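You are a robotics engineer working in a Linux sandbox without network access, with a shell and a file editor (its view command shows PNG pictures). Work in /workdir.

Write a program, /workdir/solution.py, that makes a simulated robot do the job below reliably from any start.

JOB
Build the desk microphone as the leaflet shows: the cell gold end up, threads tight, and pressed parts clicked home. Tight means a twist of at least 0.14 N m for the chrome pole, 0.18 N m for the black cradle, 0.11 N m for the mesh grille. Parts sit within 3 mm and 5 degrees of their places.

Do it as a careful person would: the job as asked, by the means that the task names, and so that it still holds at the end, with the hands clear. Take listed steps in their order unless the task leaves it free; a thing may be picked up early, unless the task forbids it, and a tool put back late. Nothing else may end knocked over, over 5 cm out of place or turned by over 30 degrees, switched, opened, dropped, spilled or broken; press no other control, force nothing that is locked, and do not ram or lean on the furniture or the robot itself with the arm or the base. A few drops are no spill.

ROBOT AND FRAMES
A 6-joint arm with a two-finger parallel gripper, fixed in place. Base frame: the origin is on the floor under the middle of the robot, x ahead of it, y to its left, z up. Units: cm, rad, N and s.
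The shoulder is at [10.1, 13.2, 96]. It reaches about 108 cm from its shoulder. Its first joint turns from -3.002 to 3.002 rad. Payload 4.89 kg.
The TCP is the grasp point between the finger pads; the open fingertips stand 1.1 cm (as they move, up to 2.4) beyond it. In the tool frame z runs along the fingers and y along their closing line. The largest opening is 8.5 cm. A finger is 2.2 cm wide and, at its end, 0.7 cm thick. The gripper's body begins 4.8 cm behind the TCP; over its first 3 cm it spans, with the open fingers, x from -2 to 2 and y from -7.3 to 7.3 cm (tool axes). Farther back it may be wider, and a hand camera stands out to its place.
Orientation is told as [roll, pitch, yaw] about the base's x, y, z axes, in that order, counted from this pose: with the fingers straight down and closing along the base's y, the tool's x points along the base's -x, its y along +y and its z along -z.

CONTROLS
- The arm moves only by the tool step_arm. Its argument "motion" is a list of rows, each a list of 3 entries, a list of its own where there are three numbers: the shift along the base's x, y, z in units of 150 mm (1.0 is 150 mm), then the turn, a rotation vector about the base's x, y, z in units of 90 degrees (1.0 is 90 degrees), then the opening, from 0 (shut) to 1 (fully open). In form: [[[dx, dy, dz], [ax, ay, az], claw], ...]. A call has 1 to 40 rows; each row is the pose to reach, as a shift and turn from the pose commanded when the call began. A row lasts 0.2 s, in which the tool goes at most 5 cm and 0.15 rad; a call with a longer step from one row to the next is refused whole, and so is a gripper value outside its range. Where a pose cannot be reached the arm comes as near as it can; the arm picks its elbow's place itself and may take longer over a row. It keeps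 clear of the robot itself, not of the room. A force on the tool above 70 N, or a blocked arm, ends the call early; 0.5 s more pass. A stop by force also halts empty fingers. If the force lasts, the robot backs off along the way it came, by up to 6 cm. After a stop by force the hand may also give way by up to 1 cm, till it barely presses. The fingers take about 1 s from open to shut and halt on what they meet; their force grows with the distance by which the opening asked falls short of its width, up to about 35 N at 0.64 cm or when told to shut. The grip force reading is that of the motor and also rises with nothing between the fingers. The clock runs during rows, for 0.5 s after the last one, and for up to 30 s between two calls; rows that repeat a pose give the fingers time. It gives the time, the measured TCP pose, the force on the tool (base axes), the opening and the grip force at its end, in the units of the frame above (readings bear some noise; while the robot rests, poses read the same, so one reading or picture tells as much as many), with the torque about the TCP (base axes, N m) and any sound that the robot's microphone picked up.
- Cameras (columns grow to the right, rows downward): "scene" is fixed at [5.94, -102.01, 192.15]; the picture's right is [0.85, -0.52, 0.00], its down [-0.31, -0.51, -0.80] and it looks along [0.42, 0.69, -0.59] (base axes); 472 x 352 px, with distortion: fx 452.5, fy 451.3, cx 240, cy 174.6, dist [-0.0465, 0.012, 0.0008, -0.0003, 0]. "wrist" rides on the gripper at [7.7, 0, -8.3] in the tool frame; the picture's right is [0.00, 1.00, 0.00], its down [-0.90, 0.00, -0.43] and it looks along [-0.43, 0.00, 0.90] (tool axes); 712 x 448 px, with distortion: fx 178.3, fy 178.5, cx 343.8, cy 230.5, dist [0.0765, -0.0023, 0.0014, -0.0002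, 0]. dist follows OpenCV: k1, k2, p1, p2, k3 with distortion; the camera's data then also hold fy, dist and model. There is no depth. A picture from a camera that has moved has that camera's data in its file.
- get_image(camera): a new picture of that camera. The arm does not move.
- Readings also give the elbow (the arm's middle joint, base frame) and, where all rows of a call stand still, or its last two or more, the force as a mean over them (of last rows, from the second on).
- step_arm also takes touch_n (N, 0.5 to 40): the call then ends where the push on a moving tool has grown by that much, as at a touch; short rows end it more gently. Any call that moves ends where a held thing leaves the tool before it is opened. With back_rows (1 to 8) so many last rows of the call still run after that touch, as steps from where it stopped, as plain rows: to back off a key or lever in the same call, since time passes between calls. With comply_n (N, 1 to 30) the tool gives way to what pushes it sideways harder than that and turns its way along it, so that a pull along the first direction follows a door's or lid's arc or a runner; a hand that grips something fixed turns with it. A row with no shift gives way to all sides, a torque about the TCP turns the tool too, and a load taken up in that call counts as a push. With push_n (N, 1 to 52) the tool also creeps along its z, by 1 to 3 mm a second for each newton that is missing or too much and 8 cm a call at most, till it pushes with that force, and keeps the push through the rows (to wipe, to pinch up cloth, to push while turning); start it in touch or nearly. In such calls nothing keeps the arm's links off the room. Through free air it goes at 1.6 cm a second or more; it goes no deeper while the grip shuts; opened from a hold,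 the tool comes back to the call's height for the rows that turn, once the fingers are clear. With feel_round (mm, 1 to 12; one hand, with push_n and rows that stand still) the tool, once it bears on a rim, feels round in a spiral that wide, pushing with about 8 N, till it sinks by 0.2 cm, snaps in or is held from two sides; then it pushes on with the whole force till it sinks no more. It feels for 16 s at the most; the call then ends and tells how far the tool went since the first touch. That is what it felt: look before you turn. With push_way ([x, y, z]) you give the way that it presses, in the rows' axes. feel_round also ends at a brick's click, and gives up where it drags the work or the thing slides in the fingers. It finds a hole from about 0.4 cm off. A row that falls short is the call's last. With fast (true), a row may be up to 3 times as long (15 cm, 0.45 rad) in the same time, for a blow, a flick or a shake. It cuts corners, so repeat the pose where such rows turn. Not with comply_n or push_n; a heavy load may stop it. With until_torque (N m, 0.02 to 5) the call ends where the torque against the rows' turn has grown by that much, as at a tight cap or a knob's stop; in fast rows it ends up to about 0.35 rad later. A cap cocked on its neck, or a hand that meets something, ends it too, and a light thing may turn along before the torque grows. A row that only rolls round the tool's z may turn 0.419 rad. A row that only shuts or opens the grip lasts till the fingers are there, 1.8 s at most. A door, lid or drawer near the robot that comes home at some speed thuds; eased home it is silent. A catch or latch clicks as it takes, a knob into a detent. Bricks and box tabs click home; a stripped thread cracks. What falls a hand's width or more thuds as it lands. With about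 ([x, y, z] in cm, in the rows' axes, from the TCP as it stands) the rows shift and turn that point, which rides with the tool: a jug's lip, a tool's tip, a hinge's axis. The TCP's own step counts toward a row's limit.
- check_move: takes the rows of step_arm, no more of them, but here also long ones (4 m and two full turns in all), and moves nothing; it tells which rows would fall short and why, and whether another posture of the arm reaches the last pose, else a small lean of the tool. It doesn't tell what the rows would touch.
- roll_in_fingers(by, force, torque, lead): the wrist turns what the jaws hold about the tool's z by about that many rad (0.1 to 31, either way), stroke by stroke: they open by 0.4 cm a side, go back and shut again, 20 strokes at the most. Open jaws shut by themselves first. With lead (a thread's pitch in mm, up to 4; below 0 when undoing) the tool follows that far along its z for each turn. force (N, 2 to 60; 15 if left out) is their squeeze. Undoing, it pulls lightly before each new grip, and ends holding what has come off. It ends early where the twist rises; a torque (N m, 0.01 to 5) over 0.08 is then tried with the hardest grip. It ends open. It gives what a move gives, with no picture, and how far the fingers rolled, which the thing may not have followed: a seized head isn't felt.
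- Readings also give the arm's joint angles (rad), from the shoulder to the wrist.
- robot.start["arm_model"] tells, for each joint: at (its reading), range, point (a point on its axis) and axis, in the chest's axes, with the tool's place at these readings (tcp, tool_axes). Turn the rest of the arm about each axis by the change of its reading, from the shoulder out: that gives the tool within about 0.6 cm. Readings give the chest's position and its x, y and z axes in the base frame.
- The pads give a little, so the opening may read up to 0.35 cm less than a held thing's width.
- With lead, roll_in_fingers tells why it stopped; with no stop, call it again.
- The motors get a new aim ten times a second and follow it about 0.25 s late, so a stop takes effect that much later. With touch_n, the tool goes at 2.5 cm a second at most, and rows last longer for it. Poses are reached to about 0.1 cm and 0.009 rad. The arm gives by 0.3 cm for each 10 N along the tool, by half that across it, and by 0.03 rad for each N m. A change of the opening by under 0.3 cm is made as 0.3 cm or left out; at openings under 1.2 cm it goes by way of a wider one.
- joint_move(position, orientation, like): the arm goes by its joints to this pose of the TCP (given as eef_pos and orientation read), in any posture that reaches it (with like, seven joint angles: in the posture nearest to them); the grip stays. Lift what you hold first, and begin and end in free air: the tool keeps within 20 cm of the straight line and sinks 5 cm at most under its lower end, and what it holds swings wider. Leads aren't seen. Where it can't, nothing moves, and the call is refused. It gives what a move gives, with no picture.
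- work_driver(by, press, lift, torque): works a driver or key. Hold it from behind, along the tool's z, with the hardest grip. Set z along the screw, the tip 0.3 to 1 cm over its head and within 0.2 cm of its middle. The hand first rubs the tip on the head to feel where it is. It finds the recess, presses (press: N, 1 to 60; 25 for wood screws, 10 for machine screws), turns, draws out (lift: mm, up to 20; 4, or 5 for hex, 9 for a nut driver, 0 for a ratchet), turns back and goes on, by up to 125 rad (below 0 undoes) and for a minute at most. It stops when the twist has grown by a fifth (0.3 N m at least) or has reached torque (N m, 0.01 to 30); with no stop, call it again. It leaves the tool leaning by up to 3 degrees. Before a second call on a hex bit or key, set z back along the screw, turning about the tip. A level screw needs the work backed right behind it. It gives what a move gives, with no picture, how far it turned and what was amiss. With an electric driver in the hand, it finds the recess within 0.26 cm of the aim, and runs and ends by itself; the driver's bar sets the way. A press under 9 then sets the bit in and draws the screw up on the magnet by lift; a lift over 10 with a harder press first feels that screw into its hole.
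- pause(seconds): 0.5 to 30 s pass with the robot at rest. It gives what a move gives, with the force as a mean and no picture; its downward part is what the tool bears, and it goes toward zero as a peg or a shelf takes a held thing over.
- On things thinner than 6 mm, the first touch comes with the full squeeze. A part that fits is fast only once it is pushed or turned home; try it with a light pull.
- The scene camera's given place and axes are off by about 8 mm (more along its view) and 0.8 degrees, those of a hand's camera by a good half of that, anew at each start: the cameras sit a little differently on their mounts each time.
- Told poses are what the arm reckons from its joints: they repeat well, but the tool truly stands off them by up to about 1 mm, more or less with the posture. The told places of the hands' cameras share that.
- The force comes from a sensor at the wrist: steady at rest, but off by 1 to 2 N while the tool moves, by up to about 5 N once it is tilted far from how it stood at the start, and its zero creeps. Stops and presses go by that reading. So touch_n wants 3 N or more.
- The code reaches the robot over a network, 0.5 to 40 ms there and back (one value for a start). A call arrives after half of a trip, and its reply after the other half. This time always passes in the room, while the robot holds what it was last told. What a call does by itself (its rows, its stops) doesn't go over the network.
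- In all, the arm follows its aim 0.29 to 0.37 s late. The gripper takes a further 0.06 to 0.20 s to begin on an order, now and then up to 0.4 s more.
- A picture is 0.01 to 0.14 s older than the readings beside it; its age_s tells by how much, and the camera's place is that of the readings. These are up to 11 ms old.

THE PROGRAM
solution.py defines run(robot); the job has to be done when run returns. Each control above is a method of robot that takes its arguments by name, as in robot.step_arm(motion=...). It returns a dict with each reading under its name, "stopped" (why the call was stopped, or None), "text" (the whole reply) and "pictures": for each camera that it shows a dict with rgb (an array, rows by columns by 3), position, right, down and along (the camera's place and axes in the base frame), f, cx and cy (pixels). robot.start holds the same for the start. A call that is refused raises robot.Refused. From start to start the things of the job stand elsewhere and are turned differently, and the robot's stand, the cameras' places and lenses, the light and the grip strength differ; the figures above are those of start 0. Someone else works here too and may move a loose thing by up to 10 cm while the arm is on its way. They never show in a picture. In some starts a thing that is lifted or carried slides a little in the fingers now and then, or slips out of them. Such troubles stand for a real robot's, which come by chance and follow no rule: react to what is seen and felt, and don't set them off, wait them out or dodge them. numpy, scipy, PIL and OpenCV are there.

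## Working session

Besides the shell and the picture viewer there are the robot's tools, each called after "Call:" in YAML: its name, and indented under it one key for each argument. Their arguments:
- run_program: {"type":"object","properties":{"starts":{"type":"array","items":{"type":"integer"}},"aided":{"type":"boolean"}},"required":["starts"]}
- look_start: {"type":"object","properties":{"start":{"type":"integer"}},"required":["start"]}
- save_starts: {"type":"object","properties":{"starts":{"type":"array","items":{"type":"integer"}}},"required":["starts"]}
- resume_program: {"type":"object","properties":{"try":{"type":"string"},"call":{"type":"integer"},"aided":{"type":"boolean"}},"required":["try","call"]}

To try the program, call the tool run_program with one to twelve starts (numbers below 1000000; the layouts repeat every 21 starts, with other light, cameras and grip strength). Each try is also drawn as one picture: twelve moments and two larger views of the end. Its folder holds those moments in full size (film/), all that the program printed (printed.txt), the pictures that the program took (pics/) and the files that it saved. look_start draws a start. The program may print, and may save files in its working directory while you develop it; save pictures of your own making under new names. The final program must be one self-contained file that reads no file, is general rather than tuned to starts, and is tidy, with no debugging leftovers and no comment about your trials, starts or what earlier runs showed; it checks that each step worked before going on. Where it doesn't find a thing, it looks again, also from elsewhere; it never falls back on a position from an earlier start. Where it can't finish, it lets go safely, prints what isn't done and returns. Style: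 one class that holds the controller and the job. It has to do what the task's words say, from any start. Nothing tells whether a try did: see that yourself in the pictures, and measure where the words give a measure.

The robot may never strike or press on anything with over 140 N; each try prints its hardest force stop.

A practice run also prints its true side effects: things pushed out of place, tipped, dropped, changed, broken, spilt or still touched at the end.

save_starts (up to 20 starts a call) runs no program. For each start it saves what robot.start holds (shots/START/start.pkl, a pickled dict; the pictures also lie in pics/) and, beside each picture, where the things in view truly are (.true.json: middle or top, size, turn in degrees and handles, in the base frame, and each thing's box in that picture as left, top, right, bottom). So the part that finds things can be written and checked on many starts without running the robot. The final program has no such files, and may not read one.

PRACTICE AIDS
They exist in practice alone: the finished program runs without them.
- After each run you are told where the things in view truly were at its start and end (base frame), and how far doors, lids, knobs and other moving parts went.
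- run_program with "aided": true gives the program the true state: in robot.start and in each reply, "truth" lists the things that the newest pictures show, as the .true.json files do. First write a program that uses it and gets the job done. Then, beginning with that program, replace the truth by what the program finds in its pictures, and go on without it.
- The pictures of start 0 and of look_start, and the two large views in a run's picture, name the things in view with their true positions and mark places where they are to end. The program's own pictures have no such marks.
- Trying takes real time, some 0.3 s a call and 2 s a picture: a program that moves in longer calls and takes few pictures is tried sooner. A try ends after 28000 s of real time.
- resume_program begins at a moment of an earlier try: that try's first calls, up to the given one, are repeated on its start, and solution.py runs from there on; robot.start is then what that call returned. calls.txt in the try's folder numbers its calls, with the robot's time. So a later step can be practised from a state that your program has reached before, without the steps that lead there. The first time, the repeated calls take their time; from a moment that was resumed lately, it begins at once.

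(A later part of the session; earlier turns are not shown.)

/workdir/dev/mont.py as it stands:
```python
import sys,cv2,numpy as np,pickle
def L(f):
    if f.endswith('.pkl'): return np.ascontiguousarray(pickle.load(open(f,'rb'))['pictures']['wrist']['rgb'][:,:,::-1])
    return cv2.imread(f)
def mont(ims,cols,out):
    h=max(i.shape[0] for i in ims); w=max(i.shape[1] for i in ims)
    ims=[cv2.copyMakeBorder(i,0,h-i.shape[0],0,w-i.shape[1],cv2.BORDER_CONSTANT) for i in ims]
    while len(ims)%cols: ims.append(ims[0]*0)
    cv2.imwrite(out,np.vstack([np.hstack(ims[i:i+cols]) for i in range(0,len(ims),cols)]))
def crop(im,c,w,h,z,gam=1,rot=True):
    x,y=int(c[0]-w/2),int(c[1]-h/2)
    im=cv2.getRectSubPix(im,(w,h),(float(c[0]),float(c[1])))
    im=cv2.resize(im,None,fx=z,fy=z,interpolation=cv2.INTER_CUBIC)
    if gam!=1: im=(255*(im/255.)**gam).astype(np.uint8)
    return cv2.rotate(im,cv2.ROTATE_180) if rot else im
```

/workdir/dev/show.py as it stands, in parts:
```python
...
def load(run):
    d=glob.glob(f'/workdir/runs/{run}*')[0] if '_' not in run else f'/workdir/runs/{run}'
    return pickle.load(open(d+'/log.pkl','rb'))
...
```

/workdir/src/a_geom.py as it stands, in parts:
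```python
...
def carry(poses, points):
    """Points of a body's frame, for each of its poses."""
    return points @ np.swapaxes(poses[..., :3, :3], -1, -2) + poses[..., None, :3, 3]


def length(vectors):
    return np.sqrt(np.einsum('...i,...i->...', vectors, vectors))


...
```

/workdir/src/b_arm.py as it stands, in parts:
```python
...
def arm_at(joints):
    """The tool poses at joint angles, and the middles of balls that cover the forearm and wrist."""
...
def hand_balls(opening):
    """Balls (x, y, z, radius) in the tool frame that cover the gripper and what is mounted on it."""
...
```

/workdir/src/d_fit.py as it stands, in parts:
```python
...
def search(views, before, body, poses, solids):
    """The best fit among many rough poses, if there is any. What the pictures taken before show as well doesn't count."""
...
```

```bash
cd /workdir; cat src/f_job.py
```

```text
# ---------------------------------------------------------------- the job

CAMERA = np.array([7.7, 0.0, -8.2])
# The camera's place in the leaflet's frame, and the hand's yaw and pitch in degrees.
VIEWPOINTS = [(-48, 6, 28, 0, 45), (-32, 32, 38, -10, 15), (-24, 34, 38, -70, 0), (-26, 22, 37, 0, -5), (-32, 5, 38, 0, 15),
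              (-26, -15, 38, 0, 0), (-32, -28, 38, 10, 15), (-24, -36, 38, 70, 0)]
SEARCH_ORDER = [('base', 'fern', 'books', 'cradle', 'capsule', 'ring'), ('shield', 'pen pot', 'block', 'barrel', 'grille', 'cell', 'pole')]
ATTEMPTS = 3


def plain_to_see(name, found):
    """Whether a fit shows the thing; the parts have to show their lines as well as their colours."""
    return found.colour > .3 and (found.lines > .22 or name not in PARTS)


class Setback(Exception):
    """A step has not gone as planned."""


class MicrophoneBuilder:
    """Drives the arm and builds the microphone, part by part."""

    def __init__(self, robot):
        self.robot, self.reply = robot, robot.start
        self.opening = OPEN
        self.mount = np.eye(4)
        self.top, self.walls, self.first_views = None, [], []
        self.things, self.built = {}, []
        self.held, self.hold, self.first_sight = None, None, None

    # ------------------------------------------------------------ moving

    @property
    def tool(self):
        return pose(self.reply['eef_pos'], Rotation.from_euler('xyz', self.reply['orientation']).as_matrix() @ hand_axes(0))

    def move(self, poses, still=3, **options):
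        """Goes through tool poses in one call. Tells whether a touch or twist that was asked for has ended it."""
        tool, poses = self.tool, np.array([*poses] + [poses[-1]] * still)
        rows = zip((poses[:, :3, 3] - tool[:3, 3]) / 15, rotation_between(tool, poses) / (np.pi / 2))
        try:
            self.reply = self.robot.step_arm(motion=[[shift.tolist(), swing.tolist(), self.opening / OPEN] for shift, swing in rows], **options)
        except self.robot.Refused as refusal:
            raise Setback(f'a move was refused: {refusal}')
        stop = self.reply['stopped'] or ''
        if self.held and ('left the tool' in stop or self.reply['opening'] < PARTS[self.held].width - .7):
            name, self.held = self.held, None
            raise Setback(f'the {name} has left the fingers')
        if stop and (not options or 'blocked' in stop):
            raise Setback(stop)
        return bool(stop)

    def follow(self, poses, rows=20, **options):
        """Goes through any number of poses, until something asked for ends it."""
        return any(self.move(poses[k:k + rows], **options) for k in range(0, len(poses), rows))

    def glide(self, goal):
        self.follow(straight(self.tool, goal, 1.5))

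    def settle(self, goal):
        """Goes to a pose close by and takes up what the play in the joints leaves of the move."""
        for _ in range(3):
            if length((goal - self.tool)[:3, 3]) > .04 or length((goal - self.tool)[:3, 2]) > .007:
                self.glide(goal)

    def roll(self, angle, step, **options):
        """Turns the tool about its own axis and tells whether a twist that was asked for has ended it."""
        for share in np.array_split(np.arange(int(abs(angle) / step) + 1), int(abs(angle) / min(2.4, 34 * step)) + 1):
            angles = angle / (int(abs(angle) / step) + 1) * np.arange(1, len(share) + 1)
            if self.move(self.tool @ pose(0 * Z, about(Z, angles)), 2, **options):
                return True
        return False

    def feel_towards(self, goal, slow=1.5, force=4):
        """Goes straight to a pose, the last stretch slowly, and tells whether a touch has ended it."""
        way = (goal - self.tool)[:3, 3]
        near = shifted(goal, -unit(way) * min(slow, length(way)))
        return self.follow(np.r_[straight(self.tool, near, .45), straight(near, goal, .15)], 37, touch_n=force)

    def grip(self, opening):
        self.opening = opening
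        self.move([self.tool], 0)

    def obstacles(self, *but):
        return self.walls + [one for name, at in self.things.items() if name not in but for one in placed(SHAPES[name].bulk, at)]

    def travel(self, goal, opening=None, avoid=()):
        """Goes to a pose through free air, setting the opening on the way."""
        solids = self.obstacles(self.held) + list(avoid) + [solid(TABLE * Z, 300, .3)]
        widest = min(max(self.reply['opening'], opening or 0), OPEN)
        load = carry(np.linalg.inv(self.hold), SHAPES[self.held].faces[::12, :3]) if self.held else jaw_space(widest)
        poses = route(self.tool, goal, lambda tools: room(tools, widest, solids, load), 0 if self.held else TABLE + 12)
        if poses is None:
            raise Setback('there is no clear way')
        self.opening = opening or self.opening
        self.follow(poses)
        if length((goal - self.tool)[:3, 3]) > 1:
            raise Setback('the arm has not got to its goal')

    # ------------------------------------------------------------ looking

    def look(self, is_top=None):
        picture = self.robot.get_image(camera='wrist')['pictures']['wrist']
        told = pose(picture['position'], np.column_stack([picture[key] for key in ('right', 'down', 'along')]))
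        view = SimpleNamespace(rgb=picture['rgb'], told=told, at=told @ self.mount, dist=[float(k) for k in picture['dist']],
                               lens=[float(picture[key]) for key in ('f', 'fy', 'cx', 'cy')], tool=self.tool, opening=self.reply['opening'])
        mask_hand(view, .15)
        develop(view, is_top or self.before_leaflet)
        return view

    def before_leaflet(self, points):
        ahead, aside, _ = carry(np.linalg.inv(self.things['leaflet']), points).T
        return (ahead > -29) & (ahead < -10) & (abs(aside) < 45)

    def screens(self, *but):
        """The solids that may hide something in a picture."""
        return [one for name, at in self.things.items() if name not in (*but, self.held) for one in placed(SHAPES[name].solids, at)]

    def find_leaflet(self):
        """Looks for the leaflet, which stands behind the parts, first where the room's camera is aimed."""
        camera = self.robot.start['pictures']['scene']
        aim = camera['position'] + (TABLE - camera['position'][2]) / camera['along'][2] * np.array(camera['along'])
        for swing in (0, .3, -.3, .7, -.7):
            spot = SHOULDER + about(Z, swing) @ (aim - SHOULDER)
            bearing = heading(spot - SHOULDER)
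            self.travel(pose(SHOULDER + about(Z, bearing) @ [55, 0, 26], hand_axes(bearing, .45)), OPEN)
            view = self.look(lambda points: length(points - spot) < 25)
            spots = spots_on(pose(spot, about(Z, bearing)) @ pose(20 * X), 30, 45, 2)
            found = search([view], [], SHAPES['leaflet'], pose(spots[:, None], about(Z, bearing + np.arange(-.7, .7, .08))).reshape(-1, 4, 4), [])
            if found and found.colour > .4 and found.lines > .25:
                self.things['leaflet'] = found.at
                return
        raise Setback('the leaflet is not to be seen')

    def tour(self, offset):
        """Pictures of the whole top, taken from above everything on it."""
        leaflet, views = self.things['leaflet'], []
        for *place, yaw, pitch in VIEWPOINTS:
            tool = leaflet @ pose(place + offset, hand_axes(yaw * DEGREE, pitch * DEGREE)) @ pose(-CAMERA)
            while joints_for(tool)[2] < .35:
                tool = shifted(tool, unit((SHOULDER - tool[:3, 3]) * [1, 1, 0]))
            self.travel(tool, OPEN, [solid(leaflet @ pose(-12 * X), 22, 24.5, 90)] * bool(views))
            views.append(self.look())
        return views

    def survey(self, attempt):
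        """Finds the top and everything on it, from other viewpoints at later attempts."""
        if 'leaflet' not in self.things:
            self.find_leaflet()
        self.take_stock(self.tour((attempt > 2) * about(Z, 2.4 * attempt) @ [3, 0, 0]))

    def take_stock(self, views):
        self.put('leaflet', self.refit('leaflet', views, .8).at)
        at, depth, width, _ = self.top = self.top or find_top(views, self.things['leaflet'])
        self.walls = [solid(at @ pose((depth + 20) * X), 20, 200, 200)] + [solid(at @ pose(side * (width + 19) * Y), 200, 200, 20) for side in (-1, 1)]
        for name in [name for name in self.things if name not in ('leaflet', *self.built)]:
            if not plain_to_see(name, self.refit(name, views, .2)):
                del self.things[name]
        for names in SEARCH_ORDER:
            for name in names:
                if name not in self.things:
                    self.locate(name, views)
            small = {name: at for name, at in self.things.items() if name == 'base' or name in PARTS}
            self.mount = calibrated(views, small, self.mount)
            for view in views + self.first_views:
                view.at = view.told @ self.mount
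                mask_hand(view, .1)
            for name in [name for name in self.things if name not in self.built]:
                self.put(name, self.refit(name, views, .2).at)
        self.first_views = self.first_views or views

    def locate(self, name, views):
        """Searches the pictures for a thing, first among what is new in them."""
        body, (at, depth, width, _) = SHAPES[name], self.top
        spots = spots_on(at, depth, width - 5, max(.6, body.radius / 4))
        if name == 'block' and 'shield' in self.things and upright(self.things['shield']):
            spots = spots[length(spots - self.things['shield'][:3, 3]) < 7]
        views = [without(view, self.screens('block', 'books')) for view in views]
        for before in [self.first_views] * bool(self.first_views) + [[]]:
            found = search(views, before, body, candidates(views, before, name, spots, self.obstacles()), self.screens())
            if found and plain_to_see(name, found):
                return self.put(name, found.at)

    def put(self, name, at):
        """Notes where a thing is; what is built goes with the base."""
        self.things[name] = at
        if name == 'base':
            self.things.update({part: at @ seat(part) for part in self.built})

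    def refit(self, name, views, shift, yaw=.05):
        at = self.things[name]
        round_and_upright = name not in ('shield', 'block', 'books', 'leaflet') and abs(at[2, 2]) > .95
        return fit(views, SHAPES[name], at, on_top(shift, 0 if round_and_upright else yaw), self.screens(name))

    def look_down(self, at, height):
        """Pictures of a standing thing from two opposite sides, which cancels the camera's errors."""
        tools, views = at @ spins(24) @ pose((height + 4) * Z, hand_axes(0)), []
        gaps, rolls = np.minimum(room(tools, OPEN, self.obstacles()), 2), joints_for(tools)[:, 5]
        first = np.argmax(np.minimum(gaps, np.roll(gaps, 12)) - .1 * abs(abs(rolls) - np.pi / 2) - .01 * abs(rolls - joints_for(self.tool)[5]))
        for tool in tools[[first, first - 12]]:
            self.travel(tool, OPEN)
            views.append(self.look())
        return views

    def examine(self, names):
        """Measures the axis of the base with those parts on it."""
        body, base = stack(names), self.things['base']
        views = self.look_down(base, body.height)
        fits = [fit([view], body, base, on_top(.15, 0), self.screens('base', *names), 400) for view in views]
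        if min(found.colour for found in fits) < .3:
            raise Setback('the microphone does not look as it should')
        self.put('base', np.mean([found.at for found in fits], 0))
        return views

    def study(self, point, away):
        """Slanting pictures of a point from up to three sides that lie far apart."""
        tools = drawn_back(pose(point) @ spins(24) @ pose(0 * Z, hand_axes(0, .6)), away)
        tools = tools[room(tools, 6, self.obstacles()) > 1.5]
        if not len(tools):
            raise Setback('there is no room for a close look')
        sides = tools[:, :3, 2] * [1, 1, 0]
        apart = length(sides[:, None] - sides) ** .5
        trio = np.unravel_index(np.argmax(apart[:, :, None] + apart[:, None] + apart), apart.shape + (len(tools),))
        views = []
        for tool in sorted(tools[list(set(trio))], key=lambda tool: joints_for(tool)[5]):
            self.travel(tool, 6)
            views.append(self.look())
        return views

    def find_socket(self):
        """Finds which way the base is turned, and gives the frame in which the socket lies as it is seen."""
        body, base, rng = SHAPES['socket'], self.things['base'], np.random.default_rng(0)
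        views, screens = self.study(base[:3, 3] + 2 * Z, 15), self.screens()

        def score(at):
            seen = [marks(view, body, at, screens, 200, rng) for view in views]
            colours, lines = np.sum([agreement(one, at, 1.5) for one in seen], 0)
            return colours / sum(one.area.sum() + 1 for one in seen) + 8 * lines / sum(one.span.sum() + 1 for one in seen)

        base = max(base @ spins(90), key=score)
        views += self.study(carry(base, SOCKET + 2.5 * Z[None])[0], 7)
        found = fit(views, body, base, on_top(0, .02), screens, 400)
        if found.colour < .4 or found.lines < .22:
            raise Setback('the socket is not to be seen')
        self.put('base', found.at)

    # ------------------------------------------------------------ taking and setting down

    def approach(self, name, hold):
        """Brings the open hand before a part."""
        self.travel(drawn_back(self.things[name] @ hold, lead(name, hold)), PARTS[name].width + GAPE)

    def confirm(self, name, views, yaw=.05):
        """Corrects a part's place from close up."""
        found = self.refit(name, views, .3, yaw)
        if not plain_to_see(name, found):
            raise Setback(f'the {name} is not where it was')
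        self.things[name] = found.at

    def close_on(self, name, hold):
        part, tool = PARTS[name], self.things[name] @ hold
        before = drawn_back(tool, lead(name, hold) - .5)
        self.settle(before)
        blocked = self.feel_towards(tool, .6) and length((tool - self.tool)[:3, 3]) > .35
        if not blocked:
            self.grip(part.shut)
        if blocked or not -.45 < self.reply['opening'] - part.width < .25:
            self.grip(part.width + GAPE)
            self.glide(before)
            del self.things[name]
            raise Setback(f'the fingers have not got hold of the {name}')
        self.things[name] = shifted(self.things[name], (self.tool - tool)[:3, 3] @ tool[:3, 1] * tool[:3, 1])
        self.held, self.hold = name, np.linalg.inv(self.things[name]) @ self.tool

    def let_go(self):
        name, self.held = self.held, None
        self.grip(PARTS[name].width + GAPE)
        self.glide(drawn_back(self.tool, lead(name, self.hold)))

    def take(self, name, holds):
        """Picks a part up with the last of the grasps; those before it only centre it."""
        self.approach(name, holds[0])
        self.confirm(name, [self.look()], .05 * (name != 'shield'))
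        for hold, following in zip(holds, holds[1:]):
            self.close_on(name, hold)
            self.let_go()
            self.approach(name, following)
        self.close_on(name, holds[-1])
        self.look()
        self.glide(shifted(self.tool, LIFT * Z))

    def sight_held(self, view):
        """Where the held part appears in the tool's frame. It can only slide and swivel between the pads."""
        across, closing, along = view.tool[:3, :3].T
        found = fit([view], SHAPES[self.held], view.tool @ np.linalg.inv(self.hold), freedoms([.2 * across, .2 * along, .03 * closing], [.04 * closing]),
                    count=400, rounds=12)
        return np.linalg.inv(view.tool) @ found.at

    def set_down(self, goal):
        name = self.held
        self.travel(shifted(goal @ self.hold, LIFT * Z))
        self.look()
        self.feel_towards(shifted(goal @ self.hold, -Z), 2)
        self.things[name] = goal
        self.let_go()

    def free_spots(self, name):
        """Spots for setting a part down, the roomiest and nearest first, with what each costs."""
        at, depth, width, _ = self.top
        spots = spots_on(at, depth - 5, width - 6, 2)
        spots = spots[length((spots - SHOULDER)[:, :2]) < 88]
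        gaps = distance(self.obstacles(name), spots[:, None] + np.outer([.5, 4, 9], Z)).min(1) - SHAPES[name].radius
        costs = .5 * np.maximum(6 - gaps, 0) + .03 * length(spots - self.things[name][:3, 3])
        best = [k for k in np.argsort(costs) if gaps[k] > 1.5]
        return spots[best], costs[best]

    def plan_shift(self, name):
        """A grasp and a goal that stand a part on a free spot, or else lay it down so that it can be stood up next."""
        at, solids = self.things[name], self.obstacles(name)
        spots, costs = self.free_spots(name)
        keep = list(islice((k for k, spot in enumerate(spots) if plan_centring(name, pose(spot), solids, .45) is not None), 20))
        goals = pose(spots[keep])[:, None] @ spins(16)
        plan = plan_transfer(name, at, (0, 12, 24, 35, 45, 55, 65, 80), goals, costs[keep], solids)
        if plan or name == 'ring':
            return plan
        goals, costs = (pose(spots[:60])[:, None] @ rests(name, 12)[1]).reshape(-1, 4, 4), np.repeat(costs[:60], 12)
        raising = grasp(name, 50 * DEGREE, np.mean(PARTS[name].stretch), -.5)
        keep = np.flatnonzero(room_to_handle(name, goals, raising, solids) > 1.3)[:80]
        return plan_transfer(name, at, (60, 75, 83, 90, 97, 105, 120, 135), goals[keep, None] @ spins(48), costs[keep], solids)

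    def fetch(self, name):
        """Takes a round part from above, centred; first stands it up where it lies or is hard to get at."""
        for _ in range(5):
            holds = plan_centring(name, self.things[name], self.obstacles(name))
            if holds is not None:
                return self.take(name, holds)
            plan = self.plan_shift(name)
            if not plan:
                break
            self.take(name, [plan[0]])
            self.set_down(plan[1])
        raise Setback(f'the {name} cannot be got at')

    def fetch_shield(self):
        """Takes the shield by its sleeve in a way that suits the socket, and gives the tool's pose with it seated."""
        self.find_socket()
        base = self.things['base']
        self.confirm('shield', self.look_down(self.things['shield'], SHAPES['shield'].height))
        solids = self.obstacles('shield', 'base') + placed(SHAPES['base'].solids + SHAPES['socket'].solids, base)
        plan = plan_transfer('shield', self.things['shield'], (30, 37, 45, 55), (base @ seat('shield') @ spins(2))[None], np.zeros(1), solids)
        if not plan:
            raise Setback('the shield cannot be got at')
        self.take('shield', [plan[0]])
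        return plan[1] @ self.hold

    # ------------------------------------------------------------ fitting

    def rise(self):
        """How far the held part is above its seat."""
        return (self.tool @ np.linalg.inv(self.hold))[2, 3] - TABLE - PARTS[self.held].seat

    def rolls(self):
        """Poses of the tool with the held part seated, over the longest clear sweep of the wrist in the screwing sense."""
        name = self.held
        tool = self.things['base'] @ seat(name) @ self.hold
        tools = self.things['base'] @ seat(name) @ pose(0 * Z, about(Z, joints_for(tool)[5] - np.arange(-2.8, 2.81, .07))) @ self.hold
        clear = room(tools, PARTS[name].width + GAPE, self.obstacles(name, 'base', *self.built)) > .8
        return max(np.split(tools[clear], np.flatnonzero(np.diff(np.flatnonzero(clear)) > 1) + 1), key=len)

    def offer(self, name, seated):
        """Carries the held part over its seat and lowers it till it bears."""
        part, over = PARTS[name], (SHAPES['socket'] if name == 'shield' else stack(self.built)).height - PARTS[name].seat
        self.travel(shifted(seated, (over + 2.5) * Z))
        view = self.look()
        self.refit('base', [view], .2)
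        self.settle(shifted(seated, (over + .6) * Z))
        self.feel_towards(shifted(seated, -.6 * Z), over + 1.2)
        if self.rise() > part.loose + .17:
            self.move([self.tool], push_n=8, feel_round=4, push_way=[0, 0, -1])
            self.move([self.tool], 8, push_n=1, push_way=[0, 0, -1])
        if self.rise() > part.loose + .9:
            raise Setback(f'the {name} does not go in')

    def screw(self, name, sweep):
        part, (first, last) = PARTS[name], joints_for(sweep[[0, -1]])[:, 5]
        for _ in range(int(7 * 2 * np.pi / (last - first)) + 1):
            if self.roll(last - joints_for(self.tool)[5], .07, push_n=6, until_torque=part.twist):
                return
            height = self.tool[2, 3]
            self.held = None
            self.grip(part.width + GAPE)
            self.roll(first - joints_for(self.tool)[5], .35)
            self.settle(shifted(sweep[0], (height - sweep[0, 2, 3]) * Z))
            self.grip(part.shut)
            self.held = name
        raise Setback(f'the {name} does not get tight')

    def press(self, name):
        self.follow(straight(self.tool, shifted(self.tool, -1.3 * Z), .05), 30, touch_n=27)
        if 'snap' not in self.reply['text']:
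            raise Setback(f'the {name} has not clicked')

    def assemble(self, name):
        part = PARTS[name]
        if name not in self.things:
            raise Setback(f'the {name} is not to be seen')
        if name == 'shield':
            self.offer(name, self.fetch_shield())
        else:
            self.fetch(name)
            sweep = self.rolls()
            self.offer(name, sweep[0] if part.fixing == 'screw' else sweep[np.argmin(length(rotation_between(self.tool, sweep)))])
        if part.fixing == 'screw':
            self.screw(name, sweep)
        elif part.fixing == 'press':
            self.press(name)
        self.things[name] = self.things['base'] @ seat(name)
        self.let_go()
        views = self.study(carry(self.things[name], 3 * Z[None])[0], 8) if name == 'shield' else self.examine(self.built + [name])
        fit(views, SHAPES[name], self.things['base'] @ seat(name), freedoms([.2 * Z]), self.screens(name))
        self.built.append(name)
        self.put('base', self.things['base'])

    def back_off(self):
        """Puts back what is held, or lets go of it where it is stuck, and gets the hand clear."""
        if self.held and not self.feel_towards(shifted(self.tool, LIFT * Z), .6, 8):
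            self.set_down(self.things[self.held])
        elif self.held:
            self.let_go()
        elif self.opening < self.reply['opening'] + .1 and self.opening < 3:
            self.grip(self.reply['opening'] + GAPE)

    def build(self):
        lost = True
        for name in PARTS:
            for attempt in range(ATTEMPTS):
                try:
                    if lost:
                        self.back_off()
                        self.survey(attempt)
                        self.examine([part for part in self.built if part != 'shield'])
                    lost = True
                    self.assemble(name)
                    lost = False
                    break
                except Setback as setback:
                    print(f'{name}: {setback}')
            else:
                return


def run(robot):
    MicrophoneBuilder(robot).build()
```

```bash
cd /workdir; cat dev/wrap.py; cat dev/show.py; cat dev/seg.py; cat dev/ex4.py; ls dev runs; cat dev/sv1.py
```

```text
# ================= DEV WRAPPER =================
import pickle as _pk, sys as _sys, time as _tm, traceback as _tb
_LOG=[]; _B=[None]
def _where():
    f=_sys._getframe(2); out=[]
    while f:
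        if f.f_locals.get('self') is _B[0] and f.f_code.co_name not in('move','follow','<genexpr>','<listcomp>','<lambda>','build'):
            n=f.f_locals.get('name'); out.append(f.f_code.co_name+('(%s)'%n if f.f_code.co_name=='assemble' else ''))
        f=f.f_back
    return out[::-1]
def _state():
    b=_B[0]; return dict(things=dict(b.things),held=b.held,hold=b.hold,built=list(b.built),mount=b.mount,cpu=_tm.process_time(),wall=_tm.time()) if b and hasattr(b,'held') else {}
class _Rec:
    def __init__(s,r): s.r=r; s.start=r.start; s.Refused=r.Refused; _LOG.append(('start',{},r.start,[],{}))
    def __getattr__(s,n):
        f=getattr(s.r,n)
        def g(**kw):
            w=_where(); st=_state(); o=f(**kw); _LOG.append((n,kw,o,w,st)); return o
        return g
_fit=fit
def fit(views,body,at,*a,**k):
    r=_fit(views,body,at,*a,**k); c=_sys._getframe(1).f_code.co_name
    if c not in('search','<genexpr>','calibrated'):
        _LOG.append(('fit',dict(name=next((n for n,b in SHAPES.items() if b is body),'stack'),guess=at,views=len(views)),vars(r),_where(),_state()))
    return r
_SB=Setback.__init__
def _sb(self,*a): _SB(self,*a); _LOG.append(('setback',{},dict(text=str(a)),_where(),_state()))
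Setback.__init__=_sb
_init=MicrophoneBuilder.__init__
def _i(self,r): _B[0]=self; _init(self,r)
MicrophoneBuilder.__init__=_i
_run=run
def run(robot):
    t=_tm.time()
    try: (globals().get('EXPERIMENT') or _run)(_Rec(robot))
    except Exception: print(''.join(_tb.format_exc().splitlines(True)[-7:]))
    finally:
        _pk.dump(_LOG,open('log.pkl','wb')); print('calls',sum(l[0]=='step_arm' for l in _LOG),'pics',sum(l[0]=='get_image' for l in _LOG),'cpu %.0f wall %.0f'%(_tm.process_time(),_tm.time()-t))
"""show.py RUN [regex on the stack] : condensed log"""
from dv import *
import re,os
def load(run):
    d=glob.glob(f'/workdir/runs/{run}*')[0] if '_' not in run else f'/workdir/runs/{run}'
    return pickle.load(open(d+'/log.pkl','rb'))
def truth_of(o): return {NAMES[t['name']]:t for t in o.get('truth',[]) if t['name'] in NAMES}
KNOWN=('time_s','eef_pos','orientation','contact_force','wrist_torque','opening','grip_force','joint','elbow','chest','mean force','taken')
def extra(o):
    t=' | '.join(l for l in o['text'].split('\n') if not l.startswith(KNOWN))
    return t.replace("the force on the tool changed by as much as was asked; the commanded pose now lies on the row's line, as far along as the tool got",'touch').replace('stopped in row','row').replace('; the commanded pose is now the measured one','')
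if __name__=='__main__':
    log=load(sys.argv[1]); pat=sys.argv[2] if len(sys.argv)>2 else '.'; T={}; k=0
    for i,(n,kw,o,w,st) in enumerate(log):
        lab='/'.join(w).replace('assemble','')
        if n in('get_image','step_arm'): k+=1
        if n=='get_image': T=truth_of(o)
        if not re.search(pat,lab+' '+n): continue
        if n=='step_arm':
            opt=' '.join(f'{a}={b}' for a,b in kw.items() if a not in('motion','push_way'))
            print(k,lab[-42:],len(kw['motion']),opt,'t%.0f'%o['time_s'],np.array(o['eef_pos']),'q6 %.2f'%o['joint angles'][-1],'F',o['contact_force'],'Tz',o['wrist_torque'][2],'w',o['opening'],extra(o))
        elif n=='fit':
            nm=kw['name']; b=SHAPES['base' if nm=='stack' else nm]; t=T.get('base' if nm=='stack' else nm)
            e=10*(middle(b,o['at'])-t['centre']) if t else None
            print(k,lab[-42:],'FIT',nm,'moved',np.round(10*(middle(b,o['at'])-middle(b,kw['guess'])),1),'%.1fdeg'%(length(rotation_between(kw['guess'],o['at'])[0])/DEGREE),'err',None if e is None else np.round(e,1),'tilt',t and t['tilt'],'col %.2f lin %.2f area %.0f'%(o['colour'],o['lines'],o['area']))
        elif n=='setback': print(k,lab,'SETBACK',o['text'])
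def views_of(log,pat,mount=None):
    """(index, view, truth, state) of the pictures whose label matches"""
    out=[]; last=None; k=0; leaf=[l[4]['things']['leaflet'] for l in log if l[4] and 'leaflet' in l[4].get('things',{})][-1]; inv=np.linalg.inv(leaf)
    for n,kw,o,w,st in log:
        if n in('get_image','step_arm'): k+=1
        if n in('step_arm','start'): last=o
        if n=='get_image' and re.search(pat,'/'.join(w)):
            v=rawview(o['pictures']['wrist'],np.zeros(6)); v.at=v.told@(st['mount'] if mount is None else mount); v.tool=tool_of(last); v.opening=last['opening']; mask_hand(v,.15)
            develop(v,lambda p:(lambda q:(q[:,0]>-29)&(q[:,0]<-10)&(np.abs(q[:,1])<45))(carry(inv,p))); v.k=k; v.truth=truth_of(o); v.st=st; v.label='/'.join(w); out.append(v)
    return out
"""seg.py RUN a b [thing]: calls with truth"""
from show import *
log=load(sys.argv[1]); a,b=int(sys.argv[2]),int(sys.argv[3]); nm=sys.argv[4] if len(sys.argv)>4 else None; k=0
for n,kw,o,w,st in log:
    if n in('get_image','step_arm'): k+=1
    if not a<=k<=b: continue
    lab='/'.join(w).replace('assemble','')[-28:]
    if n=='step_arm':
        t=truth_of(o).get(nm); opt=' '.join(f'{a}={b}' for a,b in kw.items() if a not in('motion','push_way'))
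        print(k,lab,len(kw['motion']),opt,np.array(o['eef_pos']),'F',np.array(o['contact_force']),'w',o['opening'],'g',o['grip_force'],t and (t['centre'],t['tilt'],t['foot_top_z'][0]),extra(o)[:110])
    elif n=='setback': print(k,lab,'SETBACK',o['text'])
    elif n=='fit' and 'survey' not in w:
        print(k,lab,'FIT',kw['name'],np.round(o['at'][:3,3],2),'col %.2f lin %.2f area %.0f'%(o['colour'],o['lines'],o['area']))


def joints_of(end, link_angle, swing, roll):
    v = np.array(end, float) - SHOULDER
    first = heading(v); ahead, above = length(v[:2]), v[2]
    elbow = np.arccos((ahead**2 + above**2 - UPPER_ARM**2 - FOREARM**2) / (2*UPPER_ARM*FOREARM))
    lift = np.arctan2(ahead, above) - np.arctan2(FOREARM*np.sin(elbow), UPPER_ARM + FOREARM*np.cos(elbow))
    return np.array([first, lift, elbow, lift + elbow + np.pi/2 - link_angle, swing, roll])

def EXPERIMENT(robot):
    import pickle
    b = MicrophoneBuilder(robot)
    def go(q):
        P = through([joints_for(b.tool), q])
        for k in range(0, len(P), 20):
            try: b.move(P[k:k+20])
            except Setback as e: print('   ', e); return False
        return True
    def rows_to(poses):
        tool = b.tool
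        return [[(s).tolist(), w.tolist(), 1.0] for s, w in zip((poses[:, :3, 3] - tool[:3, 3]) / 15, rotation_between(tool, poses) / (np.pi / 2))]
    out = []
    for bend in (0, .5, 1, 1.5, 2, 2.5, 3, 3.5, 4):
        go(np.array([0, -.2, 1.3, bend, np.pi/2, 0]))
        for roll in np.arange(-2.75, 2.8, .785):
            for side in (1, -1):
                q0 = joints_for(b.tool); Q = [q0 + (np.array([0,0,0,0,0,1]) * (roll - q0[5]) * k / 6) for k in range(1, 7)]
                for k in range(1, 29):
                    q = Q[5].copy(); q[4] = np.pi/2 + side * .05 * k; Q.append(q)
                try: t = robot.check_move(motion=rows_to(arm_at(np.array(Q))[0]))['text']
                except robot.Refused as e: t = 'refused %s' % e
                out.append((q0, roll, side, np.array(Q), t))
    pickle.dump(out, open('self.pkl', 'wb'))
    print(out[0][-1][:300])
    go(np.array([0, -.2, 1.3, 2, np.pi/2, 0]))
    for label, xy, link, swing in (('end', (71, 38), .6, 1.0), ('cap', (65.5, -32), 0., 1.57), ('cap45', (65.5, -32), .8, .9), ('side', (65.5, -50), 1.2, .5)):
        go(joints_of((*xy, 112), link, swing, 0)); go(joints_of((*xy, 90), link, swing, 0))
        for z in np.arange(89.7, 82, -.3):
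            ok = go(joints_of((*xy, z), link, swing, 0))
            if not ok or 'leant' in b.reply['text']:
                q = np.array(b.reply['joint angles'])[[0,1,3,4,5,6]]; B = arm_at(q)[1]
                print(label, 'z %.1f' % z, q, b.reply['text'].split('\n')[-3:], np.round(B[[0,7,8,11,12,13,16,20]], 1).tolist()); robot.get_image(camera='scene'); break
        go(joints_of((*xy, 112), link, swing, 0))
dev:
calib.py
calib2.py
cam.py
chk_fing.py
dv.py
ex1.py
ex2.py
ex3.py
ex4.py
exlib.py
kin.py
lay.py
learn.py
mont.py
p1.py
p2.py
plan1.py
plan2.py
rec.py
seg.py
show.py
side.py
slides.py
sv1.py
t1.py
t10.py
t11.py
t12.py
t13.py
t2.py
t20.py
t21.py
t22.py
t23.py
t24.py
t25.py
t26.py
t3.py
t4.py
t5.py
t6.py
t7.py
t8.py
t9.py
top.py
vis.py
wrap.py

runs:
002_start1
004_start2
005_start2
007_start17
008_start0
008_start1
008_start2
008_start3
008_start4
008_start5
008_start6
008_start7
008_start8
008_start9
009_start10
009_start11
009_start12
009_start13
009_start14
009_start15
009_start16
009_start18
009_start19
009_start20
010_start3
011_start3
012_start3
013_start3
014_start3
015_start3
016_start3
017_start3
018_start3
019_start3
020_start3
021_start3
022_start4
023_start4
024_start4
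025_start4
025_start5
025_start8
026_start40
026_start41
026_start42
026_start43
026_start44
026_start45
026_start46
026_start47
026_start48
026_start49
026_start50
026_start51
027_start48
"""offline survey test: sv1.py starts"""
from show import *
class R: start={}
W=poses()
def run_views(s):
    if isinstance(s,str):
        log=load(s); V=views_of(log,'tour',np.eye(4))[:8]; T={}
        for v in V: T.update(v.truth)
        leaf=[l[4]['things']['leaflet'] for l in log if l[4] and 'leaflet' in l[4].get('things',{})][0]
        return V,T,leaf
    P,T=survey(s); d=table_frame(T)
    return [devview(p,r,np.zeros(6),d) for p,r in P],T,shifted(W[s]['leaflet'],[.7,-.5,0])
for s in eval(sys.argv[1]):
    V,T,leaf=run_views(s); t0=time.time()
    b=MicrophoneBuilder(R); b.things['leaflet']=leaf; b.take_stock(V); o=[]
    for n in ['base','block',*PARTS]:
        if n not in b.things: o.append(n+' MISSING'); continue
        e=10*length((middle(SHAPES[n],b.things[n])-T[n]['centre'])[:2]); f=b.refit(n,V,.1)
        tilt=np.degrees(np.arccos(np.clip(b.things[n][2,2],-1,1)))
        if e>2.5 or abs(tilt-T[n]['tilt'])>10: o.append('%s %.1f tilt %.0f (%.2f %.2f) at %s'%(n,e,tilt,f.colour,f.lines,np.round(carry(np.linalg.inv(b.things['leaflet']),b.things[n][None,:3,3])[0])))
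    print(s,' '.join(o),[n for n in('fern','books','pen pot') if n not in b.things],'%.0fs'%(time.time()-t0),flush=True)
```

```bash
cd /workdir; cat dev/dv.py; python - <<'E'
import pickle,numpy as np
o=pickle.load(open('runs/027_start48/self.pkl','rb'))
print(len(o))
import collections,re
for q0,roll,side,Q,t in o[:3]: print(np.round(q0,2),roll,side,repr(t[:500]))
c=collections.Counter(re.sub(r'[-\d.]+','#',t)[:200] for *_,t in o)
for k,v in c.most_common(10): print(v,k)
E
```

```text
"""dev helpers on top of the program's modules"""
import sys,pickle,glob,time
sys.path.insert(0,'/workdir/dev')
from mont import mont,crop
for _f in sorted(glob.glob('/workdir/src/[a-z]_*.py')): exec(compile(open(_f).read(),_f,'exec'))
np.set_printoptions(precision=2,suppress=True,linewidth=190)
FIX=pickle.load(open('/workdir/data/fix.pkl','rb'))
NAMES={'round stand base':'base','chrome pole':'pole','red damping ring':'ring','black cradle':'cradle','green cell':'cell','gold topped capsule':'capsule','mesh grille':'grille','pop shield':'shield','oak parts block':'block','microphone barrel':'barrel','leaflet':'leaflet','fern':'fern','pen pot':'pens'}
def rawview(pic,fix):
    told=pose(pic['position'],np.stack([pic['right'],pic['down'],pic['along']],1))
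    return SimpleNamespace(rgb=pic['rgb'],told=told,at=told@pose(fix[:3],turn(fix[3:6])),dist=[float(x) for x in pic['dist']],lens=[float(pic[k]) for k in('f','fy','cx','cy')])
def overlay(v,items,centre=None,half=6,size=340,gam=0.65):
    """items: (body,pose)"""
    b,at=items[0]; c=carry(at,np.array([[0,0,b.height/2]]))[0] if centre is None else np.array(centre,float)
    q=project(v,c); w=half*v.lens[0]/((c-v.at[:3,3])@v.at[:3,2]); z=size/(2*w)
    M=np.array([[z,0,size/2-z*q[0]],[0,z,size/2-z*q[1]]],float)
    im=cv2.warpAffine(np.ascontiguousarray(v.rgb[:,:,::-1]),M,(size,size),flags=cv2.INTER_CUBIC); im=(255*(im/255.)**gam).astype(np.uint8)
    for b,at in items:
        P=carry(at,b.creases[outline(v,b,at),:3]); P=P[~hidden(v,P,placed(b.solids,at))]
        for a in project(v,P)*z+M[:,2]:
            if np.abs(a).max()<5000: cv2.circle(im,(int(a[0]*8),int(a[1]*8)),7,(0,255,0),-1,cv2.LINE_AA,3)
    return im
def survey(s):
    log=pickle.load(open(f'/workdir/data/survey{s}.pkl','rb')); P=[]; T={}
    for n,kw,o in log:
        for t in o.get('truth',[]):
            if t['name'] in NAMES: T[NAMES[t['name']]]=t
        if 'eef_pos' in o: last=o
        if n=='get_image': P.append((o['pictures']['wrist'],last))
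    return P,T
def lying(c,yaw,b): 
    R=about(Z,yaw)@about(Y,np.pi/2); return pose(np.array([c[0],c[1],TABLE+b.radius])-R[:,2]*b.height/2,R)
def tool_of(r): return pose(r['eef_pos'],Rotation.from_euler('xyz',r['orientation']).as_matrix()@hand_axes(0))
def table_frame(T):
    f=T['fern']; R=about(Z,(f['yaw']+90)*DEGREE); o=np.array(f['centre'])+R@[6.2,-40,0]; o[2]=TABLE
    return pose(o,R)
def devview(pic,r,fix,desk):
    v=rawview(pic,fix); v.tool=tool_of(r); v.opening=r['opening']; mask_hand(v,.15); inv=np.linalg.inv(desk)
    def top(p):
        q=carry(inv,p); return (q[:,0]>-29)&(q[:,0]<-10)&(np.abs(q[:,1])<45)
    develop(v,top); return v
def standing(t,dy=0): return pose([*t['centre'][:2],t['foot_top_z'][0]],about(Z,(t['yaw']+dy)*DEGREE))
def poses():
    W=pickle.load(open('/workdir/data/poses.pkl','rb'))
    for A in W.values(): A['books']=A.pop('magazines')
    return W
144
[ 0.   -0.2   1.3   0.    1.57 -0.  ] -2.75 1 'every row is in reach'
[ 0.   -0.2   1.3   0.    1.57 -0.  ] -2.75 -1 'every row is in reach'
[ 0.   -0.2   1.3   0.    1.57 -0.  ] -1.9649999999999999 1 "would fall short: row 13, 14, 15, 16, 17, 18, 19, 20, 21, 22, 23, 24, 25, 26, 27, 28, 29, 30, 31, 32, 33, 34 (row 13: the arm would meet the robot's body; short by 0.3 cm and 0.017 rad; another posture of the arm reaches the last pose)"
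104 every row is in reach
5 would fall short: row #, #, # (row #: the arm would meet the robot's body; short by # cm and # rad; no clear posture reaches the last pose from here; it does with the tool turned by [#, #, #] rad abou
5 would fall short: row #, #, #, #, #, #, # (row #: the arm would meet the robot's body; short by # cm and # rad; another posture of the arm reaches the last pose)
4 would fall short: row #, #, #, #, #, #, #, #, # (row #: the arm would meet the robot's body; short by # cm and # rad; no clear posture reaches the last pose from here; it does with the tool turned by 
4 would fall short: row #, #, #, #, #, #, #, #, # (row #: the arm would meet the robot's body; short by # cm and # rad; another posture of the arm reaches the last pose)
3 would fall short: row #, # (row #: the arm would meet the robot's body; short by # cm and # rad; another posture of the arm reaches the last pose)
3 would fall short: row #, #, # (row #: the arm would meet the robot's body; short by # cm and # rad; another posture of the arm reaches the last pose)
2 would fall short: row #, #, #, #, #, #, # (row #: the arm would meet the robot's body; short by # cm and # rad; no clear posture reaches the last pose from here; it does with the tool turned by [#, #,
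2 would fall short: row #, #, #, #, #, #, #, # (row #: the arm would meet the robot's body; short by # cm and # rad; another posture of the arm reaches the last pose)
2 would fall short: row #, #, #, # (row #: the arm would meet the robot's body; short by # cm and # rad; no clear posture reaches the last pose from here; it does with the tool turned by [#, #, #] rad a
```

```bash
cd /workdir/dev; cat > t30.py <<'E'
from dv import *
import re
o=pickle.load(open('../runs/027_start48/self.pkl','rb'))
for q0,roll,side,Q,t in o:
    m=re.search(r'row (\d+):',t)
    if m:
        k=int(m.group(1))-1; q=Q[k]; T,B=arm_at(q); H=hand_balls(8.5); P=carry(T,H[:,:3])
        D=length(P[:,None]-B[None,:12])-H[:,3,None]; i,j=np.unravel_index(D.argmin(),D.shape)
        print('bend %.1f roll %.2f swing %.2f'%(q[3],roll,q[4]),'min gap %.1f'%D.min(),'hand',H[i],'arm ball',j,t[t.find('(row'):][:60])
print()
for q0,roll,side,Q,t in o:
    if 'every' in t:
        T,B=arm_at(Q); H=hand_balls(8.5); P=carry(T,H[:,:3]); D=length(P[:,:,None]-B[:,None,:12])-H[:,3,None]
        if D.min()<6.5: print('ok bend %.1f roll %.2f side %d min gap %.1f'%(q0[3],roll,side,D.min()),np.unravel_index(D.argmin(),D.shape))
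E
OMP_NUM_THREADS=1 python t30.py
```

```text
bend 0.0 roll -1.96 swing 1.92 min gap 4.4 hand [ 0.45  6.82 -4.    0.85] arm ball 4 (row 13: the arm would meet the robot's body; short by 0.3 c
bend 0.0 roll -1.18 swing 2.17 min gap 4.2 hand [ 8.4  0.  -9.5  3. ] arm ball 2 (row 18: the arm would meet the robot's body; short by 0.9 c
bend 0.0 roll 1.18 swing 1.97 min gap 3.8 hand [-0.45 -6.82 -4.    0.85] arm ball 4 (row 14: the arm would meet the robot's body; short by 1.4 c
bend 0.0 roll 1.96 swing 2.17 min gap 4.2 hand [-0.45 -6.82 -4.    0.85] arm ball 4 (row 18: the arm would meet the robot's body; short by 0.9 c
bend 0.5 roll -1.96 swing 2.57 min gap 6.1 hand [-0.45  6.31 -8.73  0.85] arm ball 0 (row 26: the arm would meet the robot's body; short by 0.3 c
bend 0.5 roll -1.18 swing 2.77 min gap 4.2 hand [ 8.4  0.  -9.5  3. ] arm ball 7 (row 30: the arm would meet the robot's body; short by 0.3 c
bend 0.5 roll 1.18 swing 2.57 min gap 6.1 hand [ 0.45 -6.31 -8.73  0.85] arm ball 0 (row 26: the arm would meet the robot's body; short by 0.3 c
bend 0.5 roll 1.96 swing 2.77 min gap 5.0 hand [ -4.2  -1.5 -10.3   2.4] arm ball 7 (row 30: the arm would meet the robot's body; short by 0.5 c
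bend 1.0 roll -1.96 swing 2.67 min gap 5.4 hand [ 0.45  6.31 -8.73  0.85] arm ball 7 (row 28: the arm would meet the robot's body; short by 1.1 c
bend 1.0 roll -1.18 swing 2.92 min gap 5.1 hand [ 8.4  0.  -9.5  3. ] arm ball 7 (row 33: the arm would meet the robot's body; short by 0.8 c
bend 1.0 roll 1.18 swing 2.67 min gap 5.4 hand [-0.45 -6.31 -8.73  0.85] arm ball 7 (row 28: the arm would meet the robot's body; short by 1.2 c
bend 1.0 roll 1.96 swing 2.92 min gap 4.7 hand [ -4.2  -1.5 -10.3   2.4] arm ball 7 (row 33: the arm would meet the robot's body; short by 1.1 c
bend 1.5 roll -1.96 swing 2.62 min gap 6.0 hand [ 0.45  6.31 -8.73  0.85] arm ball 7 (row 27: the arm would meet the robot's body; short by 1.1 c
bend 1.5 roll -1.18 swing 2.87 min gap 4.7 hand [ 8.4  0.  -9.5  3. ] arm ball 7 (row 32: the arm would meet the robot's body; short by 0.6 c
bend 1.5 roll 1.18 swing 2.62 min gap 6.0 hand [-0.45 -6.31 -8.73  0.85] arm ball 7 (row 27: the arm would meet the robot's body; short by 0.9 c
bend 1.5 roll 1.96 swing 2.87 min gap 4.7 hand [ -4.2  -1.5 -10.3   2.4] arm ball 7 (row 32: the arm would meet the robot's body; short by 0.6 c
bend 2.0 roll -1.96 swing 2.57 min gap 6.6 hand [ 0.45  6.31 -8.73  0.85] arm ball 7 (row 26: the arm would meet the robot's body; short by 0.5 c
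bend 2.0 roll -1.18 swing 2.82 min gap 4.4 hand [ 8.4  0.  -9.5  3. ] arm ball 7 (row 31: the arm would meet the robot's body; short by 0.3 c
bend 2.0 roll 1.18 swing 2.57 min gap 6.6 hand [-0.45 -6.31 -8.73  0.85] arm ball 7 (row 26: the arm would meet the robot's body; short by 0.6 c
bend 2.0 roll 1.96 swing 2.87 min gap 4.7 hand [ -4.2  -1.5 -10.3   2.4] arm ball 7 (row 32: the arm would meet the robot's body; short by 1.2 c
bend 2.5 roll -1.96 swing 2.57 min gap 6.6 hand [ 0.45  6.31 -8.73  0.85] arm ball 7 (row 26: the arm would meet the robot's body; short by 0.8 c
bend 2.5 roll -1.18 swing 2.82 min gap 4.4 hand [ 8.4  0.  -9.5  3. ] arm ball 7 (row 31: the arm would meet the robot's body; short by 0.5 c
bend 2.5 roll 1.18 swing 2.57 min gap 6.6 hand [-0.45 -6.31 -8.73  0.85] arm ball 7 (row 26: the arm would meet the robot's body; short by 0.9 c
bend 2.5 roll 1.96 swing 2.82 min gap 4.8 hand [ -4.2  -1.5 -10.3   2.4] arm ball 7 (row 31: the arm would meet the robot's body; short by 0.6 c
bend 3.0 roll -1.96 swing 2.57 min gap 6.6 hand [ 0.45  6.31 -8.73  0.85] arm ball 7 (row 26: the arm would meet the robot's body; short by 0.3 c
bend 3.0 roll -1.18 swing 2.87 min gap 4.7 hand [ 8.4  0.  -9.5  3. ] arm ball 7 (row 32: the arm would meet the robot's body; short by 1.3 c
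bend 3.0 roll 1.18 swing 2.57 min gap 6.6 hand [-0.45 -6.31 -8.73  0.85] arm ball 7 (row 26: the arm would meet the robot's body; short by 0.5 c
bend 3.0 roll 1.96 swing 2.82 min gap 4.8 hand [ -4.2  -1.5 -10.3   2.4] arm ball 7 (row 31: the arm would meet the robot's body; short by 0.6 c
bend 3.5 roll -2.75 swing 2.87 min gap 4.5 hand [ -4.2   1.5 -10.3   2.4] arm ball 8 (row 32: the arm would meet the robot's body; short by 1.1 c
bend 3.5 roll -1.96 swing 2.62 min gap 6.0 hand [ 0.45  6.31 -8.73  0.85] arm ball 7 (row 27: the arm would meet the robot's body; short by 0.3 c
bend 3.5 roll -1.18 swing 2.87 min gap 3.2 hand [ 8.4  0.  -9.5  3. ] arm ball 1 (row 32: the arm would meet the robot's body; short by 0.8 c
bend 3.5 roll 0.39 swing 2.87 min gap 4.4 hand [ 8.4  0.  -9.5  3. ] arm ball 8 (row 32: the arm would meet the robot's body; short by 1.1 c
bend 3.5 roll 1.18 swing 2.67 min gap 5.4 hand [-0.45 -6.31 -8.73  0.85] arm ball 7 (row 28: the arm would meet the robot's body; short by 1.2 c
bend 3.5 roll 1.96 swing 2.87 min gap 4.6 hand [ -4.2  -1.5 -10.3   2.4] arm ball 0 (row 32: the arm would meet the robot's body; short by 0.6 c
bend 4.0 roll -2.75 swing 2.67 min gap 6.1 hand [ -4.2   1.5 -10.3   2.4] arm ball 8 (row 28: the arm would meet the robot's body; short by 0.5 c
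bend 4.0 roll -1.96 swing 2.67 min gap 5.4 hand [ 0.45  6.31 -8.73  0.85] arm ball 7 (row 28: the arm would meet the robot's body; short by 0.8 c
bend 4.0 roll -1.18 swing 2.92 min gap 0.7 hand [ 8.4  0.  -9.5  3. ] arm ball 2 (row 33: the arm would meet the robot's body; short by 0.8 c
bend 4.0 roll 0.39 swing 2.67 min gap 6.4 hand [ 0.45 -6.31 -8.73  0.85] arm ball 0 (row 28: the arm would meet the robot's body; short by 0.6 c
bend 4.0 roll 1.18 swing 2.67 min gap 5.4 hand [-0.45 -6.31 -8.73  0.85] arm ball 7 (row 28: the arm would meet the robot's body; short by 0.9 c
bend 4.0 roll 1.96 swing 2.92 min gap 2.4 hand [ -4.2  -1.5 -10.3   2.4] arm ball 1 (row 33: the arm would meet the robot's body; short by 0.6 c

ok bend 0.0 roll -2.75 side 1 min gap 3.2 (np.int64(28), np.int64(37), np.int64(1))
ok bend 0.0 roll -2.75 side -1 min gap 4.9 (np.int64(1), np.int64(79), np.int64(4))
ok bend 0.0 roll -1.96 side -1 min gap 4.9 (np.int64(2), np.int64(79), np.int64(4))
ok bend 0.0 roll -1.18 side -1 min gap 4.9 (np.int64(4), np.int64(79), np.int64(4))
ok bend 0.0 roll -0.39 side 1 min gap -0.7 (np.int64(32), np.int64(79), np.int64(7))
ok bend 0.0 roll 0.39 side 1 min gap -0.7 (np.int64(28), np.int64(79), np.int64(2))
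ok bend 0.0 roll 2.75 side 1 min gap 3.2 (np.int64(27), np.int64(75), np.int64(1))
ok bend 0.5 roll -2.75 side 1 min gap 3.8 (np.int64(33), np.int64(37), np.int64(8))
ok bend 0.5 roll -0.39 side 1 min gap -0.7 (np.int64(32), np.int64(79), np.int64(7))
ok bend 0.5 roll 0.39 side 1 min gap 1.9 (np.int64(33), np.int64(79), np.int64(0))
ok bend 0.5 roll 2.75 side 1 min gap 3.7 (np.int64(33), np.int64(75), np.int64(8))
ok bend 1.0 roll -2.75 side 1 min gap 3.8 (np.int64(33), np.int64(37), np.int64(8))
ok bend 1.0 roll -0.39 side 1 min gap -0.7 (np.int64(32), np.int64(79), np.int64(7))
ok bend 1.0 roll 0.39 side 1 min gap 3.2 (np.int64(33), np.int64(79), np.int64(7))
ok bend 1.0 roll 2.75 side 1 min gap 3.7 (np.int64(33), np.int64(75), np.int64(8))
ok bend 1.5 roll -2.75 side 1 min gap 3.8 (np.int64(33), np.int64(37), np.int64(8))
ok bend 1.5 roll -0.39 side 1 min gap -0.7 (np.int64(32), np.int64(79), np.int64(7))
ok bend 1.5 roll 0.39 side 1 min gap 3.2 (np.int64(33), np.int64(79), np.int64(7))
ok bend 1.5 roll 2.75 side 1 min gap 3.7 (np.int64(33), np.int64(75), np.int64(8))
ok bend 2.0 roll -2.75 side 1 min gap 3.8 (np.int64(33), np.int64(37), np.int64(8))
ok bend 2.0 roll -0.39 side 1 min gap -0.7 (np.int64(32), np.int64(79), np.int64(7))
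ok bend 2.0 roll 0.39 side 1 min gap 3.2 (np.int64(33), np.int64(79), np.int64(7))
ok bend 2.0 roll 2.75 side 1 min gap 3.7 (np.int64(33), np.int64(75), np.int64(8))
ok bend 2.5 roll -2.75 side 1 min gap 3.8 (np.int64(33), np.int64(37), np.int64(8))
ok bend 2.5 roll -0.39 side 1 min gap -0.7 (np.int64(32), np.int64(79), np.int64(7))
ok bend 2.5 roll 0.39 side 1 min gap 3.2 (np.int64(33), np.int64(79), np.int64(7))
ok bend 2.5 roll 2.75 side 1 min gap 3.7 (np.int64(33), np.int64(75), np.int64(8))
ok bend 3.0 roll -2.75 side 1 min gap 3.8 (np.int64(33), np.int64(37), np.int64(8))
ok bend 3.0 roll -0.39 side 1 min gap -0.7 (np.int64(32), np.int64(79), np.int64(7))
ok bend 3.0 roll 0.39 side 1 min gap 3.2 (np.int64(33), np.int64(79), np.int64(7))
ok bend 3.0 roll 2.75 side 1 min gap 3.7 (np.int64(33), np.int64(75), np.int64(8))
ok bend 3.5 roll -0.39 side 1 min gap -0.7 (np.int64(32), np.int64(79), np.int64(7))
ok bend 3.5 roll 2.75 side 1 min gap 3.7 (np.int64(33), np.int64(75), np.int64(8))
ok bend 4.0 roll -0.39 side 1 min gap -0.7 (np.int64(32), np.int64(79), np.int64(7))
ok bend 4.0 roll 2.75 side 1 min gap 1.9 (np.int64(33), np.int64(37), np.int64(1))
```

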